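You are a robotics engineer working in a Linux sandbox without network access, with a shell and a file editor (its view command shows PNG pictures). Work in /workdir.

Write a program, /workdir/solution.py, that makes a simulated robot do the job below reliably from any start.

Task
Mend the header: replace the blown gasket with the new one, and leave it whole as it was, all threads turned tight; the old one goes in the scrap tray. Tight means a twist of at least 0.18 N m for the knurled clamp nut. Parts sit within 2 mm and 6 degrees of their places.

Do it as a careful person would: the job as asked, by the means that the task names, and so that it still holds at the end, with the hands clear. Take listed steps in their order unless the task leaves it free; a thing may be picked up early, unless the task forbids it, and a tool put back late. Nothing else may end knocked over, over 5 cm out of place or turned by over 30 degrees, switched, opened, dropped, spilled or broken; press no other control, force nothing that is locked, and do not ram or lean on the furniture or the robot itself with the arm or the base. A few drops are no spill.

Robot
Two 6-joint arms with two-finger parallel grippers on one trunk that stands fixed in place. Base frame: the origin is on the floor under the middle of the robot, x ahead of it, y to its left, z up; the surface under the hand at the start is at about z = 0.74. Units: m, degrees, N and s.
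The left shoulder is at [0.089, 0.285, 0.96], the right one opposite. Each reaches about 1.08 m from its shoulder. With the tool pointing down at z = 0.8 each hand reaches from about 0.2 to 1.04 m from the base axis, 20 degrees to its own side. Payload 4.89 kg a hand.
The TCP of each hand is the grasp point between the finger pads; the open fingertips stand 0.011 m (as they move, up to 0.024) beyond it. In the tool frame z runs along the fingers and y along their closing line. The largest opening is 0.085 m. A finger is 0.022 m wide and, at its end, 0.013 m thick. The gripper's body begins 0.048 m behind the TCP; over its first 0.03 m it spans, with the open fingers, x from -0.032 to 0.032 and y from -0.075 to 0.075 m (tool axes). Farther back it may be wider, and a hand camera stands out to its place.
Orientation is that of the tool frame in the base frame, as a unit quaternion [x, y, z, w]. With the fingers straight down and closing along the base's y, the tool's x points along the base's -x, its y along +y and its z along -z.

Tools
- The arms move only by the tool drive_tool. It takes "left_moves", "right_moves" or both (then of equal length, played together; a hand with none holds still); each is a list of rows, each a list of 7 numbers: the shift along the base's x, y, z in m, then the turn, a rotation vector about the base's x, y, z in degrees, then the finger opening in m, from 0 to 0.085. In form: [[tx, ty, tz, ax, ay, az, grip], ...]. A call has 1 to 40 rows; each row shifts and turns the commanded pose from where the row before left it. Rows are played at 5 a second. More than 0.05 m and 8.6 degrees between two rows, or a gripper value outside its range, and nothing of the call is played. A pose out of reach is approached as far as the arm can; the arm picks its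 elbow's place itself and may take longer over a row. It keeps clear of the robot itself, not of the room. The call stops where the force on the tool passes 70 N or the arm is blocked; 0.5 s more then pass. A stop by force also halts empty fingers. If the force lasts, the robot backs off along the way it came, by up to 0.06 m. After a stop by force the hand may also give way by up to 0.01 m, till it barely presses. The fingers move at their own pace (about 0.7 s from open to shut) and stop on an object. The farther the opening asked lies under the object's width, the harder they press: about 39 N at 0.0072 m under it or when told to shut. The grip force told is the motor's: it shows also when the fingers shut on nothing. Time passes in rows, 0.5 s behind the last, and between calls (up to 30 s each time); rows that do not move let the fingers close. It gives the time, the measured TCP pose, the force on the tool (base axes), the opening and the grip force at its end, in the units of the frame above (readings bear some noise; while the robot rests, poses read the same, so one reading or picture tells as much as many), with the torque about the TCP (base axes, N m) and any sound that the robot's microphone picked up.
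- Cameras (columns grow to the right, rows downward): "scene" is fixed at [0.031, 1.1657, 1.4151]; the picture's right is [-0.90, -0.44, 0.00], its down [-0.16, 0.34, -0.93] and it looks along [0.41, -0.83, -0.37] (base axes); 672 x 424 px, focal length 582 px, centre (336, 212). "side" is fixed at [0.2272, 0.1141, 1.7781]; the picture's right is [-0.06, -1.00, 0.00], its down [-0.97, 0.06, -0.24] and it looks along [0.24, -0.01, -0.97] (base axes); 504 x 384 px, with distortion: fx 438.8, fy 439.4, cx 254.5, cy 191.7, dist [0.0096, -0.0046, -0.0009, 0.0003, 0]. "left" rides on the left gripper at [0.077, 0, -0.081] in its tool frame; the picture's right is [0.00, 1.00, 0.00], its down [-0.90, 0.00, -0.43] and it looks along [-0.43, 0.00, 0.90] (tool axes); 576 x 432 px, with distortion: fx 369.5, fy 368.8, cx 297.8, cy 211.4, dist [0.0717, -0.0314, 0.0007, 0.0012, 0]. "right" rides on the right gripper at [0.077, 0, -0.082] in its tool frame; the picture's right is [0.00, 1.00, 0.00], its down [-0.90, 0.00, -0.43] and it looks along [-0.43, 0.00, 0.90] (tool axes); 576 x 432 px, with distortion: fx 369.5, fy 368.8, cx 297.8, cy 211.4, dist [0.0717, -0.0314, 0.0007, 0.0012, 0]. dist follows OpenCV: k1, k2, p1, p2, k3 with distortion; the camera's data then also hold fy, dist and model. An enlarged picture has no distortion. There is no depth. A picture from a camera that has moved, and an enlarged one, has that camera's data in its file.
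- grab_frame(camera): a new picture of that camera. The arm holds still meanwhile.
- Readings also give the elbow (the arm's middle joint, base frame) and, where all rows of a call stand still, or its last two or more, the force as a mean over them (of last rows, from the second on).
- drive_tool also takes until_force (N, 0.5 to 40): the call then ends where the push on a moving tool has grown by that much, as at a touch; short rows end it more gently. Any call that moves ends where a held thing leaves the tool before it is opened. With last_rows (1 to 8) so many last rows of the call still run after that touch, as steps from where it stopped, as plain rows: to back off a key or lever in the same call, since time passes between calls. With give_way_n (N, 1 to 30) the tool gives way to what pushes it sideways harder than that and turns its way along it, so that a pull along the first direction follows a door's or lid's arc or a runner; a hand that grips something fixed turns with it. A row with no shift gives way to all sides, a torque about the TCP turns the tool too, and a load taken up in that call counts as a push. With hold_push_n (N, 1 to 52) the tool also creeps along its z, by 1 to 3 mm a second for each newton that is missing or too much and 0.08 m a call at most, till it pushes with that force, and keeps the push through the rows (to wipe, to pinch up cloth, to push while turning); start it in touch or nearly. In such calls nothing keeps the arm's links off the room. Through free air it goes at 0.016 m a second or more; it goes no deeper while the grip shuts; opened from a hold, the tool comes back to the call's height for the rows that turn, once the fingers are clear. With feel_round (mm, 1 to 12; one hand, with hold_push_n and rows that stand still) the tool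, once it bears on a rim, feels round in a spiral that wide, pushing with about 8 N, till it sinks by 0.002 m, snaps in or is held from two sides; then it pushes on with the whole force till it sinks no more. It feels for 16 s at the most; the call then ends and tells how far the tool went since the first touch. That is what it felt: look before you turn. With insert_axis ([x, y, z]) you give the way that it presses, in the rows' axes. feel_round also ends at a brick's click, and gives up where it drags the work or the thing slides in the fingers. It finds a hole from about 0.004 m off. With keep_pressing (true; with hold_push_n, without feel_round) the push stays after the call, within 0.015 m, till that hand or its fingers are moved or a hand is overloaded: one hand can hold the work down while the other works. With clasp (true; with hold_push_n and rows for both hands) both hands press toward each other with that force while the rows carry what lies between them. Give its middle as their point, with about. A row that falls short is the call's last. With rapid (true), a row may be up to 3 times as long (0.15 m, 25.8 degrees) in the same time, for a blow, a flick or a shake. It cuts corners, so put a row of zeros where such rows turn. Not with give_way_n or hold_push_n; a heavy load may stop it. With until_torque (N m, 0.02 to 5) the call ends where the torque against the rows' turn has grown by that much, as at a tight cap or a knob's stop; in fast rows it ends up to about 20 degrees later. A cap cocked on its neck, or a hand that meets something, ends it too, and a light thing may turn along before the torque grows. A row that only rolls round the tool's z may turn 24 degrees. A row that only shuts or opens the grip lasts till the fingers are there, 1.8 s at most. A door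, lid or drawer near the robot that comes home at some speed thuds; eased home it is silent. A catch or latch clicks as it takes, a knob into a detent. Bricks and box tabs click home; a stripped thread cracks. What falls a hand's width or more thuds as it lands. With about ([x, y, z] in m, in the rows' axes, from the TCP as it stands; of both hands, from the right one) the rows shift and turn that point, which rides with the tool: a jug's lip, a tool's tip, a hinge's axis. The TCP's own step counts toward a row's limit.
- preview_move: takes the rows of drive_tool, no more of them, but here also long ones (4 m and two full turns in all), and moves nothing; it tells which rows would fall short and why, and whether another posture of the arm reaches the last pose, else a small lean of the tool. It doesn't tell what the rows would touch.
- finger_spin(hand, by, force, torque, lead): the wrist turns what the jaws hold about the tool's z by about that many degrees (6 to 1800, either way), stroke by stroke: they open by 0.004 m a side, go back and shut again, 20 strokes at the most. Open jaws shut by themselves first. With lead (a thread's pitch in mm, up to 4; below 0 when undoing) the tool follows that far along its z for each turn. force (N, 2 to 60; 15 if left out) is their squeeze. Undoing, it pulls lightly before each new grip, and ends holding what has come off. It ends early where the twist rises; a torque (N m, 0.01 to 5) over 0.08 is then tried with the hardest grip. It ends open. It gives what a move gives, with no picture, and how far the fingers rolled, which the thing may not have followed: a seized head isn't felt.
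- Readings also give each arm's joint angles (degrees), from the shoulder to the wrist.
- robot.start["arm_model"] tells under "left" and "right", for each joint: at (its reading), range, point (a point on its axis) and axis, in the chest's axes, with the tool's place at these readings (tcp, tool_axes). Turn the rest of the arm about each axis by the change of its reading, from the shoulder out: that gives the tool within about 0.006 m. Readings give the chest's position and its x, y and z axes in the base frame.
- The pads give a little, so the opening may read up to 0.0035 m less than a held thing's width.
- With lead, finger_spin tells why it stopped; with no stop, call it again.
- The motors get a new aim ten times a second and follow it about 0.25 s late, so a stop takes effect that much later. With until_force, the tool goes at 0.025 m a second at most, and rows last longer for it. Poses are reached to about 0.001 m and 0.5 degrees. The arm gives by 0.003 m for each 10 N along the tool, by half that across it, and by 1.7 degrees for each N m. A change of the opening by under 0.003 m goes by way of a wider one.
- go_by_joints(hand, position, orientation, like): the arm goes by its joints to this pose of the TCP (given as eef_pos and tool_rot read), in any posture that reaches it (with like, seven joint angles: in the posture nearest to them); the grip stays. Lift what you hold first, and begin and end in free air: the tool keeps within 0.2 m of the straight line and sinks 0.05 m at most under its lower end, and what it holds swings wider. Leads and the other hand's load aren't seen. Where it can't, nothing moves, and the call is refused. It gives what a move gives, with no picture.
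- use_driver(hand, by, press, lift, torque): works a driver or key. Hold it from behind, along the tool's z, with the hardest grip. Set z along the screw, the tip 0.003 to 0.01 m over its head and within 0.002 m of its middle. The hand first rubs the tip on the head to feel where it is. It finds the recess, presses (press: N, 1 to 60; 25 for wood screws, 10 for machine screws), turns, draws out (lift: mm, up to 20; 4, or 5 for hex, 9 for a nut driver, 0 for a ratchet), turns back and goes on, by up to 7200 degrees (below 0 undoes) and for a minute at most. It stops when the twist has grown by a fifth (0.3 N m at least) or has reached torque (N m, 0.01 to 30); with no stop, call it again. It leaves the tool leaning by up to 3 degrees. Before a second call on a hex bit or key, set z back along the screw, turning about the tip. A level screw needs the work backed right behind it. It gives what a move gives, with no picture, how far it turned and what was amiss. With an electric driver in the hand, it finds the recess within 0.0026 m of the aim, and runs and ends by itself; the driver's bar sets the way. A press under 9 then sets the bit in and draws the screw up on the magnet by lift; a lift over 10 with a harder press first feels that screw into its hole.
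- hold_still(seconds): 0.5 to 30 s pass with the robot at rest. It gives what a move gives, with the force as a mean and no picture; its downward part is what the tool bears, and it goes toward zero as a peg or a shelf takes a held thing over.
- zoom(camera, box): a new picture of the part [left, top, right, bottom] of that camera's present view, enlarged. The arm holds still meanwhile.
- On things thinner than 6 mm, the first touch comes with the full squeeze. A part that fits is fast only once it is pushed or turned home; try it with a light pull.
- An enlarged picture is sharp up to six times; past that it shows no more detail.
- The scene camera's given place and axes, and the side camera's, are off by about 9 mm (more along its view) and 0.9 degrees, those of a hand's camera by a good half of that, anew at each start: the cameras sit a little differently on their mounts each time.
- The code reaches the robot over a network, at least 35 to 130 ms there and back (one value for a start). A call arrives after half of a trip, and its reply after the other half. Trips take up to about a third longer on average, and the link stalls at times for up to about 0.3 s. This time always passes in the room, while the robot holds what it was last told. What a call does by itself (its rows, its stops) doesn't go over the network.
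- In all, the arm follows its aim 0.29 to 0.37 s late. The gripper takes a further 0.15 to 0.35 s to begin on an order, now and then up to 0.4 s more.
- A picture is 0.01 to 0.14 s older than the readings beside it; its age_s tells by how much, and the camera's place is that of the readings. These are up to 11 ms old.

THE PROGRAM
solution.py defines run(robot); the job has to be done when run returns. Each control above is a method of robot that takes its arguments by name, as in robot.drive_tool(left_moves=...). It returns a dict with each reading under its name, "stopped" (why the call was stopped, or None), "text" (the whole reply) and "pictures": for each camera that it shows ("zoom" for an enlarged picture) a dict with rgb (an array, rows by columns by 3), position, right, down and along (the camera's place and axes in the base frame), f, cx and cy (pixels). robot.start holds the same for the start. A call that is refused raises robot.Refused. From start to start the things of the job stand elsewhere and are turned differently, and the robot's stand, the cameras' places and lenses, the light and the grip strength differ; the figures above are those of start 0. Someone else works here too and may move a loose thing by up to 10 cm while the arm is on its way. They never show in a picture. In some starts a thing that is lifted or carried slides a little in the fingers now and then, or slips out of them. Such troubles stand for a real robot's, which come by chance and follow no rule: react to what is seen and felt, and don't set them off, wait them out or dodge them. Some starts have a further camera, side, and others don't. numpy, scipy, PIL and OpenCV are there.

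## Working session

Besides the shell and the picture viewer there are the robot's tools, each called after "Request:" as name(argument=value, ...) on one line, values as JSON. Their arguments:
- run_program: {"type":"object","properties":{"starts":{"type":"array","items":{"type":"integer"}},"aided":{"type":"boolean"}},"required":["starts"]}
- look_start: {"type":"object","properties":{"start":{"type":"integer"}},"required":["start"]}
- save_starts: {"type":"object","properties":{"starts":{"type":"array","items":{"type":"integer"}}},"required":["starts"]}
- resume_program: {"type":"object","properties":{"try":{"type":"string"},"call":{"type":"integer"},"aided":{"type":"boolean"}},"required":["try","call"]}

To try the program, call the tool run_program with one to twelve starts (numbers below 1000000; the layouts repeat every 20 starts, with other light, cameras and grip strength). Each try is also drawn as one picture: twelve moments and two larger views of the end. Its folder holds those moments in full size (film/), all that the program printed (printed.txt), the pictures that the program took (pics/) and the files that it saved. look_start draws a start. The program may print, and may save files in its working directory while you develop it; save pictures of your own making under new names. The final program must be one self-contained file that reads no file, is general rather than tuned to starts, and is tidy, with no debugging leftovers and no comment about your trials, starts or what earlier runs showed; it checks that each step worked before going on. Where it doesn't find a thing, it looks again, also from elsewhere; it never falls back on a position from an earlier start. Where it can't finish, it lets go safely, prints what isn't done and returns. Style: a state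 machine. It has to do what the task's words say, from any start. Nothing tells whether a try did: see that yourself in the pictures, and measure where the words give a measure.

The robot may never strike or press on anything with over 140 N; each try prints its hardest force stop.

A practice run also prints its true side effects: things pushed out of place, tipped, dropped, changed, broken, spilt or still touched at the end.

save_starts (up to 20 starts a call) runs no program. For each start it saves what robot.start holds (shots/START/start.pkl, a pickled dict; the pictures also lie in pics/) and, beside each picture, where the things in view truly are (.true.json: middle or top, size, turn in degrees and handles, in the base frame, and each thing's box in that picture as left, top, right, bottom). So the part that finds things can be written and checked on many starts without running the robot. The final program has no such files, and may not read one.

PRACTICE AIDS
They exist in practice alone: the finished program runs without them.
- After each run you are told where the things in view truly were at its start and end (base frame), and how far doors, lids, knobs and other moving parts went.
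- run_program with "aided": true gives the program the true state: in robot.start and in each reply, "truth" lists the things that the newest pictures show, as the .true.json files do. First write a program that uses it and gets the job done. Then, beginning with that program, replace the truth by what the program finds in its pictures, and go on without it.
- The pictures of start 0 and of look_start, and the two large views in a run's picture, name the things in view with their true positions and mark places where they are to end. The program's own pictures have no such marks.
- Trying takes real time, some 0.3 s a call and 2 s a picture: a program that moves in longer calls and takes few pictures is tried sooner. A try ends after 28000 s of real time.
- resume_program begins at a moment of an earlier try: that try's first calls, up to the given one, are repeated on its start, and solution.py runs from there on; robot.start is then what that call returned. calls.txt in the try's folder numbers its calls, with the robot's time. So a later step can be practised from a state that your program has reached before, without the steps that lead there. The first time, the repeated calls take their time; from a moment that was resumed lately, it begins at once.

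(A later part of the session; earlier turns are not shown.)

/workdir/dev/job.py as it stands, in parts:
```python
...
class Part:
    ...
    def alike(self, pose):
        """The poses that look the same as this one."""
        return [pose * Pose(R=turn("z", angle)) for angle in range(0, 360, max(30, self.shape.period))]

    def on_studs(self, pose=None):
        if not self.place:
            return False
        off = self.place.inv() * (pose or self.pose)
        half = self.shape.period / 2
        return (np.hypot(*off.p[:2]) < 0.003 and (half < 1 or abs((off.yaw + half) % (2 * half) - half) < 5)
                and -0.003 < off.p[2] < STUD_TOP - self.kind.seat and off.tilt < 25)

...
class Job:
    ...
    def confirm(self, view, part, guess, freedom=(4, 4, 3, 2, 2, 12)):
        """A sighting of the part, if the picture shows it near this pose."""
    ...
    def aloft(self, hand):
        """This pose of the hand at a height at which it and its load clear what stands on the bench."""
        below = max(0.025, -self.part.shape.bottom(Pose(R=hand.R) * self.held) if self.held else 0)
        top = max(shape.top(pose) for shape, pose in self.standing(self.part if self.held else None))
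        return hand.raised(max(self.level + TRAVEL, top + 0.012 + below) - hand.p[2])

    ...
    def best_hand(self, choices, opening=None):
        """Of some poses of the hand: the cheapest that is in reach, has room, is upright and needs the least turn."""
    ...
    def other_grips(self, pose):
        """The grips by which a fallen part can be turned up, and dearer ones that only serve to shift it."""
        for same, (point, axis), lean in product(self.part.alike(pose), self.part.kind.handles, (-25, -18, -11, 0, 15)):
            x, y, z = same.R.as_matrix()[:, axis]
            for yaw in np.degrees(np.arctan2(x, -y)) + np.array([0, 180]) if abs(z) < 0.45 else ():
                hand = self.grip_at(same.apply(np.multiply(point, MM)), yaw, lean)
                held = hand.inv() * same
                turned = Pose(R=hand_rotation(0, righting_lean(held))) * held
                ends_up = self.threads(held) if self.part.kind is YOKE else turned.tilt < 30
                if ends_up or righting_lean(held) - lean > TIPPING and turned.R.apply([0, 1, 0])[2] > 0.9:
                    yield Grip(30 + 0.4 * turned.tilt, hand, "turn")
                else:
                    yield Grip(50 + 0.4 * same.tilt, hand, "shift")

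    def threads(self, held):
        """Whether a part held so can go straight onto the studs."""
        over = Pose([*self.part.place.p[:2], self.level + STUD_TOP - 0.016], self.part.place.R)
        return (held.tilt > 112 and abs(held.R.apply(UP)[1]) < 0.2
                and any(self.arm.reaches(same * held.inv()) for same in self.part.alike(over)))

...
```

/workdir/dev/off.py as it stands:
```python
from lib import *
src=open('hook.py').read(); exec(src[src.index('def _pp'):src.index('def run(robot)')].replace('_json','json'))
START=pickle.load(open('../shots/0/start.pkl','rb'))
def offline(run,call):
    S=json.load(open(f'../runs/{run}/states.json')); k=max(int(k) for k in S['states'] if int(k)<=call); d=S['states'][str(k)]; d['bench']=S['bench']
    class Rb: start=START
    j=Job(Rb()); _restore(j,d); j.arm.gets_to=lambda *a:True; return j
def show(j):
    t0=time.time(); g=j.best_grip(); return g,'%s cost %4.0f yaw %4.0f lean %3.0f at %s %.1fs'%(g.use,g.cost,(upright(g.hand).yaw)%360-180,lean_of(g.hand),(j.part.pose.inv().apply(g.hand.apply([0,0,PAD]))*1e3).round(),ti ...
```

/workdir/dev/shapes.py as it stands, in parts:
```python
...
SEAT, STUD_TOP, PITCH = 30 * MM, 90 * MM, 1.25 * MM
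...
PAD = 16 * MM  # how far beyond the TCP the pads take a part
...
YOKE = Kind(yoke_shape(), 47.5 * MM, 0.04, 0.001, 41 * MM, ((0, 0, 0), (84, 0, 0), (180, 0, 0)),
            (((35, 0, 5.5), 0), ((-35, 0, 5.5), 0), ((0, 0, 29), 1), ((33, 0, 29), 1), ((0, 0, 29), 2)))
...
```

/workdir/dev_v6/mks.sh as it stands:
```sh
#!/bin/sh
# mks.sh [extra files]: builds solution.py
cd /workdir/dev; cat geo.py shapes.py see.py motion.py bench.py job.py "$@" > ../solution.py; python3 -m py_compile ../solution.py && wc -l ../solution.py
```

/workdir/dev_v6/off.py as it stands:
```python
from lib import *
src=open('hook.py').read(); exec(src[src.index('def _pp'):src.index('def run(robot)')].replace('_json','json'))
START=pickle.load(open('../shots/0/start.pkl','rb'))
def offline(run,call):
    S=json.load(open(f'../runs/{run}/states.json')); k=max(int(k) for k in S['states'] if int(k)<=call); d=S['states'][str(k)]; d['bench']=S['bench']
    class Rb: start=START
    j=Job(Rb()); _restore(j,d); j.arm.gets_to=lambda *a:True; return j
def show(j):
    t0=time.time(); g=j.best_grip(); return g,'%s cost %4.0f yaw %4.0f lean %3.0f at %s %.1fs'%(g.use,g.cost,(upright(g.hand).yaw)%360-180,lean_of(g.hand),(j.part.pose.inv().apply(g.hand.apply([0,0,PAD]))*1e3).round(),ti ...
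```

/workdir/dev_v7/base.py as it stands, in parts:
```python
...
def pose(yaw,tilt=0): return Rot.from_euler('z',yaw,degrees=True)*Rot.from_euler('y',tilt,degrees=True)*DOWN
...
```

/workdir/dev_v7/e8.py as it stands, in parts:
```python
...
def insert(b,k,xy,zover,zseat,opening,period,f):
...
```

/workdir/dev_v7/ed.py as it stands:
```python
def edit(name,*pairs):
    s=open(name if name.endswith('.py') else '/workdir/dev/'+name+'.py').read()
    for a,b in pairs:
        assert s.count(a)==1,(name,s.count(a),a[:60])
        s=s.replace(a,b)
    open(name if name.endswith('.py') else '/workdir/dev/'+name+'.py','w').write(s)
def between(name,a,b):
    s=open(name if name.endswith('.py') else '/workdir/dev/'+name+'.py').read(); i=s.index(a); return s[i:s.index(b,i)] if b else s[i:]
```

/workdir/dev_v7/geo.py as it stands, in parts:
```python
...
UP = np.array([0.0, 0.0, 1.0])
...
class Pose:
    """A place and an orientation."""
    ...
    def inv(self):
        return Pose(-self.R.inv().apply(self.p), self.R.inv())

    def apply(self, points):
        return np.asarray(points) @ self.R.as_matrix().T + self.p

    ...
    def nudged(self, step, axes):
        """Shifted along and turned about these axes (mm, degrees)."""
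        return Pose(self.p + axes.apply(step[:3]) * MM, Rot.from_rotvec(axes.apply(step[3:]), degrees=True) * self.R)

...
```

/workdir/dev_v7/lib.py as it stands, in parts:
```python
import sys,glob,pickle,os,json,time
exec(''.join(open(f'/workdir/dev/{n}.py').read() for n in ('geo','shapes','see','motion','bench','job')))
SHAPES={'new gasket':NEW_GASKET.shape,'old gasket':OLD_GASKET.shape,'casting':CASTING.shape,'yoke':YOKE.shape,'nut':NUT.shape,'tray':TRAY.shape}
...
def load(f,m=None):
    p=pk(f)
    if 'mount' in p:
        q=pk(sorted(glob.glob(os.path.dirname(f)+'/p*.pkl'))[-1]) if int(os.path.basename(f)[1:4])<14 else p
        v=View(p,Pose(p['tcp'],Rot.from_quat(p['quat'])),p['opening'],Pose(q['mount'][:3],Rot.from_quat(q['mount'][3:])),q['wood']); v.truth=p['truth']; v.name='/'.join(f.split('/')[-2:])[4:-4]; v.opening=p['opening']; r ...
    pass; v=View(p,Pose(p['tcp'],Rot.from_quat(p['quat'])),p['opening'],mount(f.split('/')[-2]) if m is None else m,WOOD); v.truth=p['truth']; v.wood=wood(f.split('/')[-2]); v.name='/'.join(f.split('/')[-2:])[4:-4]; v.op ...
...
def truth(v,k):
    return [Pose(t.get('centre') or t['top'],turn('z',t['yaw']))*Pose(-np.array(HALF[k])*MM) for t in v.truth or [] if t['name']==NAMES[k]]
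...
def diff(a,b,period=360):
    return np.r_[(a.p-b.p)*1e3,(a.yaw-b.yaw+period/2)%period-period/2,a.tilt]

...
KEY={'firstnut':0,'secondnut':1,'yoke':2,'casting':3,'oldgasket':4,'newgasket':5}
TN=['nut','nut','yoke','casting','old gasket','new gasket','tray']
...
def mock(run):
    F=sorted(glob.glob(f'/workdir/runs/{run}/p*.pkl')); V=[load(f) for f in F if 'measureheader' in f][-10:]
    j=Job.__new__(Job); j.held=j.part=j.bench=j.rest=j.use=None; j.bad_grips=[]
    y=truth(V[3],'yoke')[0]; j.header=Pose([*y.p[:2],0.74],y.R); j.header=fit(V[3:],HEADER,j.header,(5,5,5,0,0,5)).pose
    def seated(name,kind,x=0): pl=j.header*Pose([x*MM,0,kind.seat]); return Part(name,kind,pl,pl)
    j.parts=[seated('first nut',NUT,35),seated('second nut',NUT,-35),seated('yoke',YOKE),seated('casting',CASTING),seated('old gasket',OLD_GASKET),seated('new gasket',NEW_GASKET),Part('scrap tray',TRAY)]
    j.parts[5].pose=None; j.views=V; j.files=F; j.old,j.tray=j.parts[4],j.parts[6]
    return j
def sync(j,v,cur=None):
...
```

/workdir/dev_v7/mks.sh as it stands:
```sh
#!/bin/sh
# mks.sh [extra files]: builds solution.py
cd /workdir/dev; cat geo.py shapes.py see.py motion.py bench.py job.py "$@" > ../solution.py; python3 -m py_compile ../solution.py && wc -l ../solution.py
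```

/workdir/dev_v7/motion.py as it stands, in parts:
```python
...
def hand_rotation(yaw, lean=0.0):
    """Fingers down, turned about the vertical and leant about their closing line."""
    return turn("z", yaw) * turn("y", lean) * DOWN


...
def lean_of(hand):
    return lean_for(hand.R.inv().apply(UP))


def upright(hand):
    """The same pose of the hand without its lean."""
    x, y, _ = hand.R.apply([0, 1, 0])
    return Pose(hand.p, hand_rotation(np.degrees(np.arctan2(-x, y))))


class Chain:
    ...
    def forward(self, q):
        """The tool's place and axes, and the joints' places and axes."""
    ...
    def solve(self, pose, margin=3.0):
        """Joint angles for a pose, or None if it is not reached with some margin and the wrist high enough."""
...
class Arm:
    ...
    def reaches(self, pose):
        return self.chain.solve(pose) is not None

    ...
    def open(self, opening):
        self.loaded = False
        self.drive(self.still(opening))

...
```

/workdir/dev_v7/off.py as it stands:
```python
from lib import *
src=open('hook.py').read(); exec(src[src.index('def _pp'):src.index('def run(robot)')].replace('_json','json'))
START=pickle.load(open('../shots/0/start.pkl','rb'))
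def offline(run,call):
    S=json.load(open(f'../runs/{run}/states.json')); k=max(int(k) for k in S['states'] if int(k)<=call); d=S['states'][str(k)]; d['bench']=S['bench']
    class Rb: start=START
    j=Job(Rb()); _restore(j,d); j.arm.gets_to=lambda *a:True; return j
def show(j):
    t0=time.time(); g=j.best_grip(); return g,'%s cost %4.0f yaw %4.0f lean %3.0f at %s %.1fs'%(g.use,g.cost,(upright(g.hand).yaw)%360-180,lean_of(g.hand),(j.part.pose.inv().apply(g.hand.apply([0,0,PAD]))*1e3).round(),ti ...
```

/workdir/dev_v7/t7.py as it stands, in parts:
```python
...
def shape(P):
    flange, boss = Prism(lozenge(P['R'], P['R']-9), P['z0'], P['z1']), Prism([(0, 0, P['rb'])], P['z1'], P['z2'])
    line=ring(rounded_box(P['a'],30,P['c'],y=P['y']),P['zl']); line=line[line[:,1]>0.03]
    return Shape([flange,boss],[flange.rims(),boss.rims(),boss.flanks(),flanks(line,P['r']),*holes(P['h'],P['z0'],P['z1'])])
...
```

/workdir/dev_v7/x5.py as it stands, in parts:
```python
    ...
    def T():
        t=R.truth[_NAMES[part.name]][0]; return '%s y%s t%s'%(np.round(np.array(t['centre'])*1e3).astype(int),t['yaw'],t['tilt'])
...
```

```bash
cd /workdir/dev; cat > t41.py <<'EOF'
from lib import *
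import collections
R=collections.defaultdict(list)
for run in sys.argv[1:]:
    try: j=mock(run)
    except Exception as e: print('skip',run,type(e)); continue
    for f in j.files:
        _,st,nm=os.path.basename(f)[:-4].split('_')
        if 'gasket' not in nm or st not in ('find','grasp'): continue
        v=load(f); i=KEY[nm]; sync(j,v,i); p=j.parts[i]; T=p.pose
        if not truth(v,TN[i]): continue
        p.place=j.old.place
        g=p.place if p.on_studs() and st=='find' else T.nudged(np.random.default_rng(len(f)).normal(size=6)*[1,1,1,0,0,1],Rot.identity())
        if j.parts[5].pose is None: j.parts[5].pose=Pose([0,0,0])
        if j.parts[6].pose is None: j.parts[6].pose=Pose([0,0.5,0])
        s=j.confirm(v,p,g) if st=='find' else j.confirm(v,p,g,(3,3,1,1,1,3)); key=st+(' studs' if p.on_studs() else ' bench')
        if not s or s.support<0.5: print('miss',v.name); continue
        R[key,TN[i]].append([s.support,*diff(s.pose,T,p.shape.period)])
for k in sorted(R):
    a=np.array(R[k]); print('%-32s'%str(k),len(a),'sup',np.percentile(a[:,0],[0,50]),'mean',a[:,1:].mean(0),'max',np.abs(a[:,1:]).max(0))
EOF
cd /workdir/runs; for r in 0[2-5]*; do f=$(ls $r/p*_find_oldgasket.pkl 2>/dev/null | head -1); [ -n "$f" ] && grep -q " err " $r/trace.txt && echo -n "$r "; done; cd ../dev; rm -f resume.py; python3 mkres.py 048_start92 321; ./mks.sh hook.py resume.py; grep -n "^ *32[0-3]\b" ../runs/048_start92/calls.txt | cut -c1-120
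```

```text
024_start28 024_start29 024_start37 025_start18 025_start27 025_start28 025_start29 025_start30 025_start31 025_start33 025_start36 025_start37 028_start18 028_start28 028_start30 028_start32 028_start33 028_start38 028_start42 028_start44 028_start46 029_start50 029_start51 029_start52 029_start54 029_start57 032_start53 036_start52 037_start52 038_start52 040_start71 040_start74 040_start75 040_start76 040_start77 040_start79 040_start80 040_start81 040_start82 040_start83 040_start84 041_start78 042_start74 048_start85 048_start86 048_start87 048_start88 048_start89 048_start90 048_start91 048_start92 048_start93 048_start95 048_start98 050_start86 051_start86 state at 301
['yoke', 'the header'] [('first nut', array([867.,   4., 739.])), ('second nut', array([727., 215., 739.])), ('yoke', array([808., -95., 740.])), ('casting', array([877., 125., 771.])), ('old gasket', array([737.,  13., 744.])), ('new gasket', array([877., 125., 770.])), ('scrap tray', array([737.,  13., 740.]))]
1840 ../solution.py
320:320 545.3 s drive_tool
321:321 546.4 s drive_tool
322:322 547.8 s drive_tool
323:323 548.7 s drive_tool
```

```bash
cd /workdir/dev; (python3 t41.py $(cd ../runs; ls -d 025_* 028_* 029_start5[01247] 040_start7[145679] 040_start8[0-4] 048_start8[5-9] 048_start9[0-38]) > /tmp/t41_new.txt 2>&1 &) ; (cd /workdir/dev_v7; sed -i "s#/workdir/dev/{n}#/workdir/dev_v7/{n}#" lib.py; cp ../dev/t41.py .; python3 t41.py $(cd ../runs; ls -d 025_* 028_* 029_start5[01247] 040_start7[145679] 040_start8[0-4] 048_start8[5-9] 048_start9[0-38]) > /tmp/t41_old.txt 2>&1 &); grep -c onto_bench /workdir/dev_v7/job.py
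```

```text
3
```

Request:
resume_program(try="048_start92", call=322, aided=true)

```text
start 92: the program ran to its end; ended at 1171 s after 348 calls; force stops 0; side effects: none; picture: runs/052_start92/film.png
truly, at the start (base frame, m): new gasket middle [0.9, -0.069, 0.759], turned -74.0 degrees; header casting middle [0.906, 0.125, 0.788], turned -90.0 degrees; clamp yoke middle [0.877, 0.125, 0.798], turned -90.0 degrees; knurled clamp nut middle [0.877, 0.16, 0.823], turned -90.0 degrees; knurled clamp nut middle [0.877, 0.09, 0.823], turned -90.0 degrees; blown gasket middle [0.877, 0.125, 0.771], turned -90.0 degrees; scrap tray top [0.735, 0.013, 0.744], turned -109.0 degrees; steel ball middle [0.713, -0.26, 0.761], turned -90.0 degrees; valve spring middle [0.713, -0.21, 0.759], turned -90.0 degrees; valve plunger middle [0.713, -0.315, 0.763], turned -90.0 degrees; whistle lever middle [0.783, -0.259, 0.764], turned -90.0 degrees; pivot pin middle [0.71, -0.37, 0.761], turned -90.0 degrees; valve bonnet middle [0.713, -0.435, 0.768], turned -90.0 degrees; acorn nut middle [0.789, -0.363, 0.763], turned -90.0 degrees; whistle parts board middle [0.749, -0.385, 0.753], turned -90.0 degrees; spacer sleeve middle [0.783, -0.42, 0.771], turned -90.0 degrees
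truly, at the end (base frame, m): new gasket middle [0.877, 0.125, 0.771], turned -90.0 degrees; header casting middle [0.906, 0.124, 0.788], turned -91.0 degrees; clamp yoke middle [0.787, 0.186, 0.751], turned -90.0 degrees; knurled clamp nut middle [0.726, 0.215, 0.748], turned 72.0 degrees; knurled clamp nut middle [0.867, 0.004, 0.748], turned 41.0 degrees; blown gasket middle [0.732, 0.014, 0.745], turned -112.0 degrees; scrap tray top [0.727, 0.015, 0.744], turned -111.0 degrees; scrap tray middle [0.727, 0.015, 0.751], turned -111.0 degrees; gasket rest middle [0.9, -0.069, 0.749], turned -74.0 degrees; wet header leaflet middle [1.081, 0.055, 0.873], turned -90.0 degrees; valve spring middle [0.713, -0.21, 0.759], turned -90.0 degrees; whistle lever middle [0.783, -0.259, 0.764], turned -90.0 degrees; valve bonnet middle [0.713, -0.435, 0.768], turned -90.0 degrees; copper washer middle [0.713, -0.5, 0.759], turned -90.0 degrees; steel ball middle [0.713, -0.26, 0.761], turned -90.0 degrees; pivot pin middle [0.71, -0.37, 0.761], turned -90.0 degrees
Stopped: the yoke does not get to the header. Not done: yoke to the header, first nut to the header, second nut to the header.
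t 1171 previews 125 {'find': 13, 'drop': 0, 'recover': 0, 'set_right': 12, 'drag': 0, 'back_off': 0}
```

```bash
cd /workdir/dev; cat /tmp/t41_old.txt; echo; cat /tmp/t41_new.txt; grep -v "   fit" ../runs/052_start92/trace.txt | cut -c1-170 | head -70
```

```text
miss start28/p046_find_oldgasket
miss start28/p047_find_oldgasket
miss start28/p048_find_oldgasket
miss start28/p049_find_oldgasket
miss start28/p050_find_oldgasket
miss start28/p051_find_oldgasket
miss start28/p052_find_oldgasket
miss start28/p054_find_oldgasket
miss start28/p055_find_oldgasket
miss start28/p057_find_oldgasket
miss start28/p058_find_oldgasket
miss start28/p060_find_oldgasket
miss start28/p063_find_oldgasket
miss start28/p064_find_oldgasket
miss start29/p055_find_newgasket
miss start29/p056_find_newgasket
miss start29/p057_find_newgasket
miss start30/p043_find_oldgasket
miss start30/p046_find_oldgasket
miss start30/p049_find_oldgasket
miss start30/p050_find_oldgasket
miss start30/p051_find_oldgasket
miss start30/p052_find_oldgasket
miss start30/p053_find_oldgasket
miss start30/p055_find_oldgasket
miss start30/p057_find_oldgasket
miss start30/p058_find_oldgasket
miss start30/p059_find_oldgasket
miss start30/p061_find_oldgasket
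miss start30/p064_find_oldgasket
miss start30/p067_find_oldgasket
miss start75/p040_find_oldgasket
miss start84/p068_find_newgasket
miss start86/p045_find_oldgasket
miss start91/p074_grasp_oldgasket
miss start98/p056_grasp_oldgasket
('find bench', 'new gasket')     115 sup [0.51 0.96] mean [-0.16  0.09 -0.27 -0.12  0.39] max [1.62 1.4  4.81 1.9  1.64]
('find bench', 'old gasket')     118 sup [0.5  0.81] mean [-0.01  0.05 -0.04  0.15  0.27] max [0.87 1.38 2.33 1.96 1.35]
('find studs', 'new gasket')     35 sup [0.59 0.94] mean [ 0.04 -0.01 -0.36 -0.2   0.16] max [0.95 1.27 1.92 1.1  0.6 ]
('find studs', 'old gasket')     50 sup [0.58 0.85] mean [ 0.04  0.09 -0.8   0.02  0.25] max [1.06 1.21 2.54 1.81 0.58]
('grasp bench', 'new gasket')    44 sup [0.9  0.94] mean [ 0.08 -0.2   0.21 -0.05  0.2 ] max [1.13 1.5  0.98 0.58 0.5 ]
('grasp bench', 'old gasket')    6 sup [0.72 0.74] mean [0.02 0.05 0.56 0.02 0.07] max [0.28 0.4  0.64 0.32 0.16]
('grasp studs', 'old gasket')    48 sup [0.51 0.71] mean [ 0.05  0.1   0.52 -0.06  0.11] max [1.14 1.23 0.68 2.02 0.19]

miss start28/p046_find_oldgasket
miss start28/p047_find_oldgasket
miss start28/p048_find_oldgasket
miss start28/p049_find_oldgasket
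miss start28/p050_find_oldgasket
miss start28/p051_find_oldgasket
miss start28/p052_find_oldgasket
miss start28/p054_find_oldgasket
miss start28/p055_find_oldgasket
miss start28/p057_find_oldgasket
miss start28/p058_find_oldgasket
miss start28/p060_find_oldgasket
miss start28/p063_find_oldgasket
miss start28/p064_find_oldgasket
miss start29/p055_find_newgasket
miss start29/p056_find_newgasket
miss start29/p057_find_newgasket
miss start30/p043_find_oldgasket
miss start30/p046_find_oldgasket
miss start30/p049_find_oldgasket
miss start30/p050_find_oldgasket
miss start30/p051_find_oldgasket
miss start30/p052_find_oldgasket
miss start30/p053_find_oldgasket
miss start30/p055_find_oldgasket
miss start30/p057_find_oldgasket
miss start30/p058_find_oldgasket
miss start30/p059_find_oldgasket
miss start30/p061_find_oldgasket
miss start30/p064_find_oldgasket
miss start30/p067_find_oldgasket
miss start75/p040_find_oldgasket
miss start86/p045_find_oldgasket
('find bench', 'new gasket')     115 sup [0.51 0.96] mean [-0.16  0.11 -0.45 -0.12  0.39] max [1.62 1.4  4.81 1.9  1.64]
('find bench', 'old gasket')     118 sup [0.5  0.81] mean [-0.01  0.05 -0.04  0.15  0.27] max [0.87 1.38 2.33 1.96 1.35]
('find studs', 'new gasket')     36 sup [0.91 0.96] mean [ 0.13 -0.01 -0.33 -0.07  0.08] max [0.73 0.86 1.41 0.41 0.29]
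('find studs', 'old gasket')     50 sup [0.81 0.88] mean [ 0.05 -0.14 -0.25 -0.02  0.15] max [0.69 0.98 1.22 0.63 0.43]
('grasp bench', 'new gasket')    44 sup [0.88 0.94] mean [ 0.09 -0.07 -0.21 -0.04  0.2 ] max [1.09 0.73 1.14 0.6  0.5 ]
('grasp bench', 'old gasket')    6 sup [0.72 0.74] mean [0.02 0.05 0.56 0.02 0.07] max [0.28 0.4  0.64 0.32 0.16]
('grasp studs', 'old gasket')    50 sup [0.72 0.82] mean [ 0.01 -0.02 -0.32 -0.08  0.07] max [0.92 1.04 1.34 0.79 0.12]
0 #0 FIND_HEADER yoke the header at [808.2 -94.6 739.6] yaw -90.0 tilt 0.3
546 #2   pic p001_findheader_yoke
546 #2   search yoke at [809.8 -33.1 773.1] yaw -108.2 tilt 179.8 err [-0.3 -0.  -0.9] -0.2 tilt 180
546 #2 FIND yoke the header at [809.8 -33.1 773.1] yaw -108.2 tilt 179.8 err [-0.3 -0.  -0.9] -0.2 tilt 180
546 #3   grip turn cost 75 yaw -18 lean -25 [792. -64. 782.]
557 #5   pic p002_find_yoke
557 #5   search yoke at [809.5 -32.5 773.2] yaw -108.2 tilt 179.6 err [-0.4  0.5 -0.8] -0.2 tilt 180
557 #5 GRASP yoke the header at [809.5 -32.5 773.2] yaw -108.2 tilt 179.6 err [-0.4  0.5 -0.8] -0.2 tilt 180
557 #6   grip turn cost 75 yaw -18 lean -25 [792. -64. 782.]
565 #12   pic p003_grasp_yoke
568 #14 LIFT yoke the header at [809.9 -32.5 773.1] yaw -108.1 tilt 179.7 err [ 0.  -0.5 -0.9] -0.1 tilt 180
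574 #17   pic p004_lift_yoke
574 #17   hold True [-1.4 35.3 13. ] at [810.2 -32.  878.2] yaw -107.4 tilt 179.5 err [ 1.   0.  -0.8] 0.6 tilt 180
574 #17 SET_RIGHT yoke the header at [810.2 -32.  878.2] yaw -107.4 tilt 179.5 err [ 1.   0.  -0.8] 0.6 tilt 180
602 #24   stop [0.7239, 0.1468, 0.7616] [-0.6, 0.5, 0.5] [0.02, -0.02, 0.03] the force on the tool changed by as much as was asked; the c
609 #28 FIND yoke the header at [759.8 138.3 754.1] yaw 150.0 tilt 94.3 err [2.3 3.9 1.9] -0.0 tilt 83
609 #32   grip shift cost 88 yaw -120 lean 0 [732. 161. 769.]
612 #34   pic p005_find_yoke
612 #34   search yoke at [757.3 134.8 748.8] yaw 150.2 tilt 84.0 err [-0.3  0.5 -0.5] 0.2 tilt 83
612 #34 GRASP yoke the header at [757.3 134.8 748.8] yaw 150.2 tilt 84.0 err [-0.3  0.5 -0.5] 0.2 tilt 83
612 #38   grip shift cost 84 yaw -120 lean 0 [730. 157. 765.]
624 #41   pic p006_grasp_yoke
625 #42 LIFT yoke the header at [757.8 135.  748.8] yaw 150.3 tilt 84.0 err [ 0.2  0.6 -0.4] -0.7 tilt 83
632 #45   pic p007_lift_yoke
632 #45   hold True [-6.7 35.5 18.6] at [757.2 133.7 869.1] yaw 150.9 tilt 83.9 err [ 0.4  0.5 -1.1] -0.1 tilt 83
632 #45 SET_RIGHT yoke the header at [757.2 133.7 869.1] yaw 150.9 tilt 83.9 err [ 0.4  0.5 -1.1] -0.1 tilt 83
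661 #53   stop [0.7963, 0.1506, 0.767] [-0.4, -0.2, -1.4] [-0.03, -0.03, 0.02] the force on the tool changed by as much as was asked; the c
665 #55 FIND yoke the header at [802.9 186.1 748.4] yaw -89.4 tilt 84.0 err [ 0.  -0.1 -0.8] 0.6 tilt 83
665 #59   grip shift cost 84 yaw -359 lean 0 [798. 151. 765.]
668 #61   pic p008_find_yoke
668 #61   search yoke at [802.7 185.7 749.2] yaw -89.7 tilt 84.1 err [-0.2 -0.4 -0.1] 0.3 tilt 83
668 #61 GRASP yoke the header at [802.7 185.7 749.2] yaw -89.7 tilt 84.1 err [-0.2 -0.4 -0.1] 0.3 tilt 83
668 #65   grip shift cost 84 yaw -360 lean 0 [797. 151. 765.]
676 #69   pic p009_grasp_yoke
677 #70 LIFT yoke the header at [802.7 185.9 749.2] yaw -89.5 tilt 84.3 err [-0.2  0.7 -0.1] 0.5 tilt 83
684 #73   pic p010_lift_yoke
684 #73   hold True [-6.  35.3 18.2] at [802.7 185.3 869.9] yaw -89.3 tilt 84.1 err [-0.2  0.1 -0.4] 0.7 tilt 83
684 #73 SET_RIGHT yoke the header at [802.7 185.3 869.9] yaw -89.3 tilt 84.1 err [-0.2  0.1 -0.4] 0.7 tilt 83
710 #81   stop [0.7963, 0.1523, 0.7667] [-0.2, 0.1, -1.6] [-0.05, -0.04, 0.02] the force on the tool changed by as much as was asked; the c
714 #83 FIND yoke the header at [802.1 187.6 748.5] yaw -89.7 tilt 84.1 err [-0.8  0.5 -0.7] 0.3 tilt 83
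714 #87   grip shift cost 84 yaw -360 lean 0 [797. 153. 765.]
717 #89   pic p011_find_yoke
717 #89   search yoke at [801.7 187.3 749. ] yaw -89.8 tilt 84.1 err [-1.2  0.2 -0.2] 0.2 tilt 83
717 #89 GRASP yoke the header at [801.7 187.3 749. ] yaw -89.8 tilt 84.1 err [-1.2  0.2 -0.2] 0.2 tilt 83
717 #93   grip shift cost 84 yaw -360 lean 0 [796. 152. 765.]
727 #99   pic p012_grasp_yoke
730 #102 LIFT yoke the header at [801.8 187.5 749.1] yaw -89.7 tilt 84.2 err [-1.1  0.4 -0.2] 0.3 tilt 83
737 #105   pic p013_lift_yoke
737 #105   hold True [-5.9 35.4 16.5] at [803.8 187.8 873.2] yaw -89.5 tilt 84.3 err [-0.1  0.6 -1.1] 0.5 tilt 83
737 #105 SET_RIGHT yoke the header at [803.8 187.8 873.2] yaw -89.5 tilt 84.3 err [-0.1  0.6 -1.1] 0.5 tilt 83
764 #113   stop [0.7959, 0.1509, 0.7651] [0.3, 0.3, -1.8] [-0.09, -0.01, 0.02] the force on the tool changed by as much as was asked; the c
767 #115 FIND yoke the header at [801.8 186.4 748.7] yaw -89.5 tilt 84.4 err [-0.1  0.2 -0.6] 0.5 tilt 83
767 #119   grip shift cost 84 yaw -360 lean 0 [797. 151. 765.]
770 #121   pic p014_find_yoke
770 #121   search yoke at [801.7 185.7 749.3] yaw -89.8 tilt 84.3 err [-0.2 -0.4 -0. ] 0.2 tilt 83
770 #121 GRASP yoke the header at [801.7 185.7 749.3] yaw -89.8 tilt 84.3 err [-0.2 -0.4 -0. ] 0.2 tilt 83
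770 #125   grip shift cost 84 yaw -360 lean 0 [796. 151. 765.]
780 #131   pic p015_grasp_yoke
782 #132 LIFT yoke the header at [801.6 186.1 749.2] yaw -89.6 tilt 84.3 err [-0.3 -0.1 -0.1] 0.4 tilt 83
788 #135   pic p016_lift_yoke
788 #135   hold True [-5.5 35.3 16.2] at [802.3 186.8 874. ] yaw -89.3 tilt 84.1 err [-0.6  0.6 -0.3] 0.7 tilt 83
788 #135 SET_RIGHT yoke the header at [802.3 186.8 874. ] yaw -89.3 tilt 84.1 err [-0.6  0.6 -0.3] 0.7 tilt 83
815 #143   stop [0.7969, 0.1498, 0.7651] [0.5, -0.1, -2.4] [-0.04, -0.01, 0.03] the force on the tool changed by as much as was asked; the c
819 #145 FIND yoke the header at [802.3 185.1 748.9] yaw -89.8 tilt 84.2 err [-0.7  0.  -0.4] 0.2 tilt 83
819 #149   grip shift cost 84 yaw -360 lean 0 [797. 150. 765.]
822 #151   pic p017_find_yoke
822 #151   search yoke at [802.2 184.8 748.9] yaw -89.9 tilt 84.2 err [-0.7 -0.2 -0.3] 0.1 tilt 83
822 #151 GRASP yoke the header at [802.2 184.8 748.9] yaw -89.9 tilt 84.2 err [-0.7 -0.2 -0.3] 0.1 tilt 83
822 #155   grip shift cost 84 yaw -360 lean 0 [797. 150. 765.]
829 #159   pic p018_grasp_yoke
```

View /workdir/runs/052_start92/film.png

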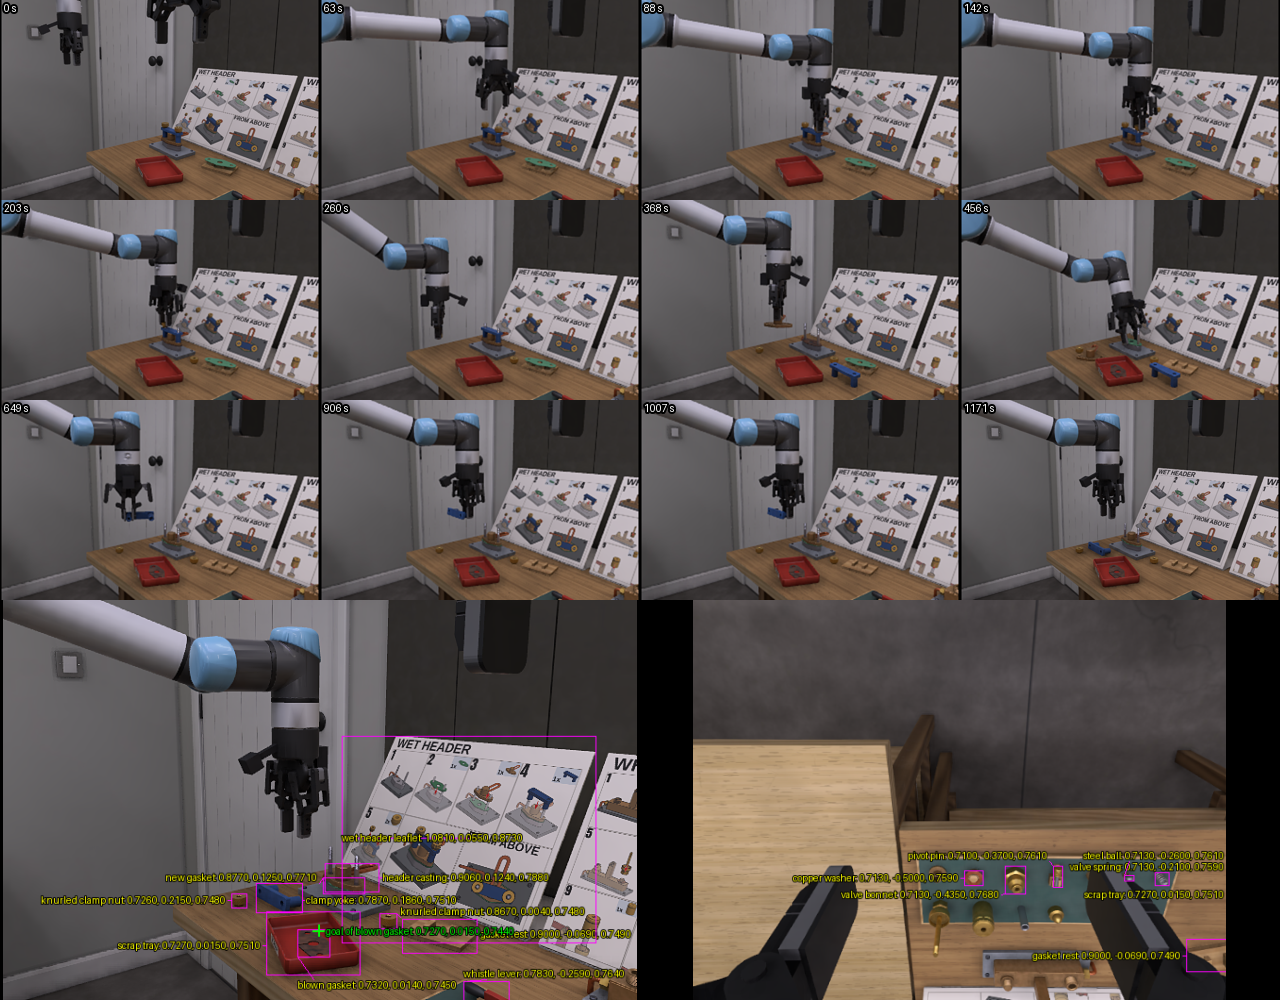

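```bash
cd /workdir/dev; cat > t42.py <<'EOF'
from off import *
j=offline('052_start92',90)
j.part.pose=Pose([0.8017,0.1873,0.749],j.part.pose.R)
print(j.part.name,j.part.pose.p,j.part.pose.tilt, j.part.pose.R.apply(UP))
G=sorted(j.other_grips(j.part.pose),key=lambda g:g.cost)
for g in G[:14]:
    held=g.hand.inv()*j.part.pose
    print(g.use,round(g.cost),'yaw %.0f lean %.0f'%(upright(g.hand).yaw-180,lean_of(g.hand)),(j.part.pose.inv().apply(g.hand.apply([0,0,PAD]))*1e3).round(),'heldtilt %.0f'%held.tilt,'reach',j.arm.reaches(g.hand),j.arm.reaches(j.aloft(g.hand)), 'threads',j.threads(held))
    if g.use=='turn':
        try: print('   ->',j.best_hand([g]).cost)
        except Trouble as e: print('   ',e)
print(show(j)[1])
EOF
python3 t42.py; cat bench.py
```

```text
yoke [0.8  0.19 0.75] 84.07486849708604 [-0.99 -0.01  0.1 ]
shift 84 yaw -360 lean -25 [35.  2.  6.] heldtilt 121 reach True True threads False
shift 84 yaw -180 lean -25 [35.  2.  6.] heldtilt 71 reach True True threads False
shift 84 yaw -360 lean -18 [35.  1.  6.] heldtilt 114 reach True True threads False
shift 84 yaw -180 lean -18 [35.  1.  6.] heldtilt 78 reach True True threads False
shift 84 yaw -360 lean -11 [35.  0.  6.] heldtilt 107 reach True True threads False
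shift 84 yaw -180 lean -11 [35.  0.  6.] heldtilt 85 reach True True threads False
shift 84 yaw -360 lean 0 [35.  0.  6.] heldtilt 96 reach True True threads False
shift 84 yaw -180 lean 0 [35.  0.  6.] heldtilt 96 reach True True threads False
shift 84 yaw -360 lean 15 [35.  0.  6.] heldtilt 81 reach True True threads False
shift 84 yaw -180 lean 15 [35.  0.  6.] heldtilt 111 reach True True threads False
shift 84 yaw -360 lean -25 [-35.   1.   6.] heldtilt 121 reach True True threads False
shift 84 yaw -180 lean -25 [-35.   1.   6.] heldtilt 71 reach False False threads False
shift 84 yaw -360 lean -18 [-35.   0.   6.] heldtilt 114 reach True True threads False
shift 84 yaw -180 lean -18 [-35.   0.   6.] heldtilt 78 reach False False threads False
shift cost   84 yaw    0 lean   0 at [-35.   0.   6.] 1.3s


# ---------------------------------------------------------------- the bench

def clearance(points, things):
    """How far each point is from the nearest of these things (shape and pose), up to 3 cm."""
    room = np.full(points.shape[:-1], 0.03)
    for shape, pose in things:
        near = np.linalg.norm(points - pose.p, axis=-1) < shape.size + 0.03
        room[near] = np.minimum(room[near], shape.distance(pose.inv().apply(points[near])))
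    return room


class Bench:
    """A map of the bare wood round the header.

    All else, but for the gap to the robot, counts as rising steeply from its rim.
    """

    CELL, HALF = 0.005, 90

    def __init__(self, centre, views, standing):
        self.centre, self.corner = centre, centre - np.array([1, 1, 0]) * self.CELL * self.HALF
        steps = np.arange(2 * self.HALF + 1) * self.CELL
        self.grid = np.stack(np.meshgrid(steps, steps, [0], indexing="ij"), -1)[:, :, 0] + self.corner
        bare, other = np.zeros((2, len(steps), len(steps)), bool)
        for view in views:
            seen, wood = view.behind(standing).shows(self.grid), view.colour("wood", self.grid) > 0.2
            bare |= seen & wood
            other |= seen & ~wood
        under = clearance(self.grid, standing) < 0.012
        patches, _ = ndimage.label(ndimage.binary_opening(ndimage.binary_closing(bare & ~other | under), iterations=2))
        wood = patches == patches[self.HALF, self.HALF]
        free = wood.copy()
        free[:np.argmax(wood.sum(1) > wood.sum(1).max() / 2) + 1] = True
        self.from_rim = ndimage.distance_transform_edt(ndimage.binary_fill_holes(wood)) * self.CELL
        self.beyond = (ndimage.distance_transform_edt(~free) - ndimage.distance_transform_edt(free)) * self.CELL
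        self.blocked = []

    def cells(self, points):
        return tuple(np.moveaxis(np.clip(np.round((points - self.corner) / self.CELL).astype(int), 0, 2 * self.HALF),
                                 -1, 0)[:2])

    def inland(self, points):
        """How far points are inside the rim of the bare wood."""
        return self.from_rim[self.cells(points)]

    def room(self, points, standing):
        """How far a set of points keeps from everything but the bare wood."""
        beyond, height = self.beyond[self.cells(points)], points[..., 2] - self.corner[2]
        rim = np.maximum(-beyond, (height - 0.015 - 1.5 * beyond) / 1.8)
        return np.minimum(rim, clearance(points, standing + self.blocked)).min(-1)

    def crowding(self, points, standing):
        """How closely a set of points is hemmed in by things and by the rim."""
        room = np.minimum(self.room(points[:, None], standing), self.inland(points))
        return np.mean((0.03 - room) ** 3)

    def spots(self, thing, hand, yaws, standing):
        """Poses on the bench at which the points of a thing and of the hand have room, the best first."""
        places = self.grid[::2, ::2].reshape(-1, 3)
        places = places[(self.inland(places) > 0.03) & (self.room(places[:, None], standing) > 0.015)]
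        remote = 0.03 * np.linalg.norm(places - self.centre, axis=1) - 0.25 * np.minimum(self.inland(places), 0.09)
        found = []
        for rank, yaw in enumerate(yaws):
            points = places[:, None] + turn("z", yaw).apply(np.vstack([thing, hand]))
            room = np.minimum(self.room(points, standing), self.inland(points[:, :len(thing)]).min(1))
            cost = remote - np.minimum(room, 0.02) + 0.002 * rank / len(yaws)
            found += [(cost[i], i, yaw) for i in np.flatnonzero(room > 0.006)]
        return (Pose(places[i], turn("z", yaw)) for _, i, yaw in sorted(found))
```

```bash
cd /workdir/dev; cat > t43.py <<'EOF'
from off import *
j=offline('052_start92',90)
print(j.arm.chain.range, j.arm.chain.point[0])
for x in (0.43,0.5,0.6,0.7,0.75,0.8,0.83,0.877):
  for y in (0.025,0.175):
    out=[]
    for yaw in (0,180):
        ok=[]
        for lean in range(-80,81,10):
            R=hand_rotation(yaw,lean); hand=Pose(np.array([x,y,0.74+STUD_TOP-0.010])-R.apply([0,0,PAD]),R)
            if j.arm.reaches(hand): ok.append(lean)
        out.append((yaw,ok[:1]+ok[-1:],len(ok)))
    print(x,y,out)
R=hand_rotation(0,59); print(R.as_matrix().round(2))
EOF
python3 t43.py
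```

```text
[[-170.  170.]
 [ -95.  112.]
 [   2.  164.]
 [ -66.  273.]
 [-170.  170.]
 [-175.  175.]] [0.06 0.42 0.96]
0.43 0.025 [(0, [-60, 80], 15), (180, [-60, 60], 13)]
0.43 0.175 [(0, [-50, 80], 14), (180, [-40, 50], 10)]
0.5 0.025 [(0, [-50, 80], 14), (180, [-60, 50], 12)]
0.5 0.175 [(0, [-50, 80], 14), (180, [-30, 50], 9)]
0.6 0.025 [(0, [-50, 60], 12), (180, [-60, 50], 12)]
0.6 0.175 [(0, [-50, 80], 14), (180, [-30, 50], 9)]
0.7 0.025 [(0, [-50, 30], 9), (180, [-30, 50], 9)]
0.7 0.175 [(0, [-50, 50], 11), (180, [-20, 50], 8)]
0.75 0.025 [(0, [-50, 20], 8), (180, [-20, 50], 8)]
0.75 0.175 [(0, [-50, 40], 10), (180, [-10, 50], 7)]
0.8 0.025 [(0, [-50, 10], 7), (180, [-10, 50], 7)]
0.8 0.175 [(0, [-50, 30], 9), (180, [0, 40], 5)]
0.83 0.025 [(0, [-50, 10], 7), (180, [-10, 50], 7)]
0.83 0.175 [(0, [-50, 20], 8), (180, [0, 30], 4)]
0.877 0.025 [(0, [-50, 0], 6), (180, [0, 50], 6)]
0.877 0.175 [(0, [-50, 10], 7), (180, [20, 20], 1)]
[[-0.52  0.   -0.86]
 [ 0.    1.    0.  ]
 [ 0.86  0.   -0.52]]
```

```bash
cd /workdir; grep -n "BENCH_Z + 0\.\|BENCH_Z+0\." dev_v*/motion.py dev/motion.py | cut -c1-170; cd dev; cat > t43.py <<'EOF'
from off import *
j=offline('052_start92',90)
ch=j.arm.chain
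import types
def low(pose):
    q=ch.at.copy()
    for _ in range(40):
        at, frame, points, axes = ch.forward(q)
        miss = np.r_[pose.p - at, Rot.from_matrix(pose.R.as_matrix() @ frame.T).as_rotvec()]
        if np.abs(miss).max()<1e-3: return np.degrees(q).round(), points
        J = np.hstack([np.cross(axes, at - points), axes]).T
        step = np.linalg.solve(J.T @ J + 1e-4 * np.eye(len(q)), J.T @ miss)
        q += step * min(1, 0.3 / max(np.abs(step[:-1]).max(), 1e-9))
    return None,None
for x,y in ((0.7,0.075),(0.877,0.125),(0.877,0.025),(0.877,0.175),(0.8,0.175)):
    for lean in (45,50,55,60):
        R=hand_rotation(180,lean); hand=Pose(np.array([x,y,0.74+STUD_TOP-0.010])-R.apply([0,0,PAD]),R)
        q,p=low(hand); print(x,y,lean,q,None if p is None else (p[3:]*1e3).round().tolist())
EOF
python3 t43.py; python3 - <<'EOF'
import glob,json
H=set()
for f in sorted(glob.glob('/workdir/shots/*/pics/*left*.true.json'))+sorted(glob.glob('/workdir/shots/*/pics/*scene*.true.json')):
    d=json.load(open(f)); d=d if isinstance(d,list) else d.get('things',d)
    for t in d:
        if isinstance(t,dict) and t['name']=='clamp yoke': H.add((int(f.split('/')[3])%20,tuple((t.get('centre') or t.get('middle'))[:2])))
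print(sorted(H))
EOF
```

```text
dev_v2/motion.py:68:                return q if inside.all() and points[:-1, 2].min() > BENCH_Z + 0.135 else None
dev_v3/motion.py:72:                return q if inside.all() and points[:-1, 2].min() > BENCH_Z + 0.135 else None
dev_v4/motion.py:72:                return q if inside.all() and points[:-1, 2].min() > BENCH_Z + 0.135 else None
dev_v5/motion.py:75:                return q if inside.all() and points[:-1, 2].min() > BENCH_Z + 0.135 else None
dev_v6/motion.py:75:                return q if inside.all() and points[:-1, 2].min() > BENCH_Z + 0.135 else None
dev_v7/motion.py:75:                return q if inside.all() and points[:-1, 2].min() > BENCH_Z + 0.135 else None
dev/motion.py:75:                return q if inside.all() and points[:-1, 2].min() > BENCH_Z + 0.135 else None
0.7 0.075 45 [ 23.  42. 107. 192. 106. 197.] [[501.0, 221.0, 935.0], [450.0, 104.0, 935.0], [588.0, 75.0, 932.0]]
0.7 0.075 50 [ 24.  45. 108. 200. 108. 196.] [[493.0, 219.0, 912.0], [441.0, 103.0, 912.0], [579.0, 75.0, 922.0]]
0.7 0.075 55 [ 25.  48. 109. 208. 110. 195.] [[486.0, 216.0, 889.0], [433.0, 101.0, 889.0], [570.0, 75.0, 911.0]]
0.7 0.075 60 [ 25.  51. 108. 216. 112. 193.] [[482.0, 213.0, 865.0], [428.0, 98.0, 865.0], [563.0, 75.0, 899.0]]
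0.877 0.125 45 [ 14.  53.  82. 180. 100. 190.] [[655.0, 266.0, 933.0], [625.0, 142.0, 933.0], [765.0, 125.0, 932.0]]
0.877 0.125 50 [ 14.  55.  84. 188. 101. 189.] [[647.0, 264.0, 910.0], [616.0, 141.0, 910.0], [756.0, 125.0, 922.0]]
0.877 0.125 55 [ 14.  57.  84. 195. 102. 188.] [[640.0, 263.0, 887.0], [609.0, 140.0, 887.0], [747.0, 125.0, 911.0]]
0.877 0.125 60 [ 15.  59.  84. 203. 103. 188.] [[636.0, 261.0, 863.0], [604.0, 138.0, 863.0], [740.0, 125.0, 899.0]]
0.877 0.025 45 [ 22.  58.  72. 173. 105. 196.] [[673.0, 170.0, 935.0], [626.0, 52.0, 935.0], [765.0, 25.0, 932.0]]
0.877 0.025 50 [ 22.  59.  73. 180. 107. 195.] [[665.0, 168.0, 912.0], [617.0, 50.0, 912.0], [756.0, 25.0, 922.0]]
0.877 0.025 55 [ 22.  61.  74. 188. 108. 193.] [[657.0, 166.0, 889.0], [609.0, 48.0, 889.0], [747.0, 25.0, 911.0]]
0.877 0.025 60 [ 23.  63.  74. 195. 110. 192.] [[654.0, 163.0, 864.0], [605.0, 46.0, 864.0], [740.0, 25.0, 899.0]]
0.877 0.175 45 [ 10.  52.  86. 183.  97. 187.] [[646.0, 312.0, 932.0], [624.0, 187.0, 932.0], [765.0, 175.0, 932.0]]
0.877 0.175 50 [ 10.  53.  88. 191.  98. 186.] [[638.0, 311.0, 910.0], [616.0, 186.0, 910.0], [756.0, 175.0, 922.0]]
0.877 0.175 55 [ 10.  55.  88. 198.  98. 186.] [[631.0, 310.0, 887.0], [608.0, 185.0, 887.0], [747.0, 175.0, 911.0]]
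0.877 0.175 60 [ 10.  58.  89. 206.  99. 185.] [[627.0, 309.0, 863.0], [604.0, 184.0, 863.0], [740.0, 175.0, 899.0]]
0.8 0.175 45 [ 11.  46. 100. 191.  98. 188.] [[572.0, 313.0, 933.0], [547.0, 189.0, 933.0], [688.0, 175.0, 932.0]]
0.8 0.175 50 [ 11.  48. 102. 199.  99. 187.] [[563.0, 312.0, 910.0], [539.0, 188.0, 910.0], [679.0, 175.0, 922.0]]
0.8 0.175 55 [ 12.  50. 102. 207.  99. 187.] [[557.0, 311.0, 887.0], [532.0, 187.0, 887.0], [671.0, 175.0, 911.0]]
0.8 0.175 60 [ 12.  53. 102. 214. 100. 186.] [[553.0, 310.0, 863.0], [527.0, 186.0, 863.0], [663.0, 175.0, 899.0]]
[(0, (0.527, 0.125)), (1, (0.427, 0.075)), (2, (0.527, 0.125)), (3, (0.527, 0.125)), (4, (0.627, 0.075)), (5, (0.627, 0.075)), (6, (0.577, 0.175)), (7, (0.527, 0.025)), (8, (0.527, 0.075)), (9, (0.427, 0.075)), (10, (0.527, 0.175)), (11, (0.427, 0.075)), (12, (0.877, 0.125)), (13, (0.427, 0.075)), (14, (0.477, 0.125)), (15, (0.427, 0.075)), (16, (0.527, 0.025)), (17, (0.527, 0.125)), (18, (0.427, 0.175)), (19, (0.477, 0.075))]
```

```bash
cd /workdir/dev; cat > /tmp/e3.py <<'EOF'
import sys; sys.path.insert(0,'/workdir/dev')
from ed import *
edit('job',
('''        for same, (point, axis), lean in product(self.part.alike(pose), self.part.kind.handles, (-25, -18, -11, 0, 15)):
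''','''        leans = (-25, -18, -11, 0, 15) + (-32,) * (self.part.kind is YOKE)
        for same, (point, axis), lean in product(self.part.alike(pose), self.part.kind.handles, leans):
'''))
EOF
python3 /tmp/e3.py; python3 t42.py | head -8;  python3 t42.py | tail -1; ./mks.sh hook.py resume.py
```

```text
yoke [0.8  0.19 0.75] 84.07486849708604 [-0.99 -0.01  0.1 ]
turn 30 yaw -360 lean -32 [-35.   2.   6.] heldtilt 128 reach True True threads True
   -> 1042.154463025318
turn 30 yaw -360 lean -32 [-35.   2.   6.] heldtilt 128 reach True True threads True
   -> 1042.1544630253252
shift 84 yaw -360 lean -25 [35.  2.  6.] heldtilt 121 reach True True threads False
shift 84 yaw -180 lean -25 [35.  2.  6.] heldtilt 71 reach True True threads False
shift 84 yaw -360 lean -18 [35.  1.  6.] heldtilt 114 reach True True threads False
turn cost   44 yaw    0 lean -32 at [-35.   6.   6.] 0.9s
1841 ../solution.py
```

Request:
resume_program(try="048_start92", call=322, aided=true)

```text
start 92: the program ran to its end; ended at 1033 s after 249 calls; force stops 0; side effects: none; picture: runs/053_start92/film.png
truly, at the start (base frame, m): new gasket middle [0.9, -0.069, 0.759], turned -74.0 degrees; header casting middle [0.906, 0.125, 0.788], turned -90.0 degrees; clamp yoke middle [0.877, 0.125, 0.798], turned -90.0 degrees; knurled clamp nut middle [0.877, 0.16, 0.823], turned -90.0 degrees; knurled clamp nut middle [0.877, 0.09, 0.823], turned -90.0 degrees; blown gasket middle [0.877, 0.125, 0.771], turned -90.0 degrees; scrap tray top [0.735, 0.013, 0.744], turned -109.0 degrees; steel ball middle [0.713, -0.26, 0.761], turned -90.0 degrees; valve spring middle [0.713, -0.21, 0.759], turned -90.0 degrees; valve plunger middle [0.713, -0.315, 0.763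], turned -90.0 degrees; whistle lever middle [0.783, -0.259, 0.764], turned -90.0 degrees; pivot pin middle [0.71, -0.37, 0.761], turned -90.0 degrees; valve bonnet middle [0.713, -0.435, 0.768], turned -90.0 degrees; acorn nut middle [0.789, -0.363, 0.763], turned -90.0 degrees; whistle parts board middle [0.749, -0.385, 0.753], turned -90.0 degrees; spacer sleeve middle [0.783, -0.42, 0.771], turned -90.0 degrees
truly, at the end (base frame, m): new gasket middle [0.877, 0.125, 0.771], turned -90.0 degrees; header casting middle [0.906, 0.124, 0.788], turned -91.0 degrees; clamp yoke middle [0.877, 0.126, 0.798], turned 90.0 degrees; knurled clamp nut middle [0.877, 0.16, 0.823], turned 31.0 degrees; knurled clamp nut middle [0.877, 0.09, 0.823], turned 26.0 degrees; blown gasket middle [0.732, 0.014, 0.745], turned -112.0 degrees; scrap tray top [0.726, 0.015, 0.744], turned -111.0 degrees; scrap tray middle [0.726, 0.015, 0.751], turned -111.0 degrees; wet header leaflet middle [1.081, 0.055, 0.873], turned -90.0 degrees; gasket rest middle [0.9, -0.069, 0.749], turned -74.0 degrees; valve spring middle [0.713, -0.21, 0.759], turned -90.0 degrees; valve bonnet middle [0.713, -0.435, 0.768], turned -90.0 degrees; copper washer middle [0.713, -0.5, 0.759], turned -90.0 degrees; whistle lever middle [0.783, -0.259, 0.764], turned -90.0 degrees; pivot pin middle [0.71, -0.37, 0.761], turned -90.0 degrees
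The header is mended.
t 1033 previews 62 {'find': 9, 'drop': 0, 'recover': 0, 'set_right': 2, 'drag': 0, 'back_off': 0}
```

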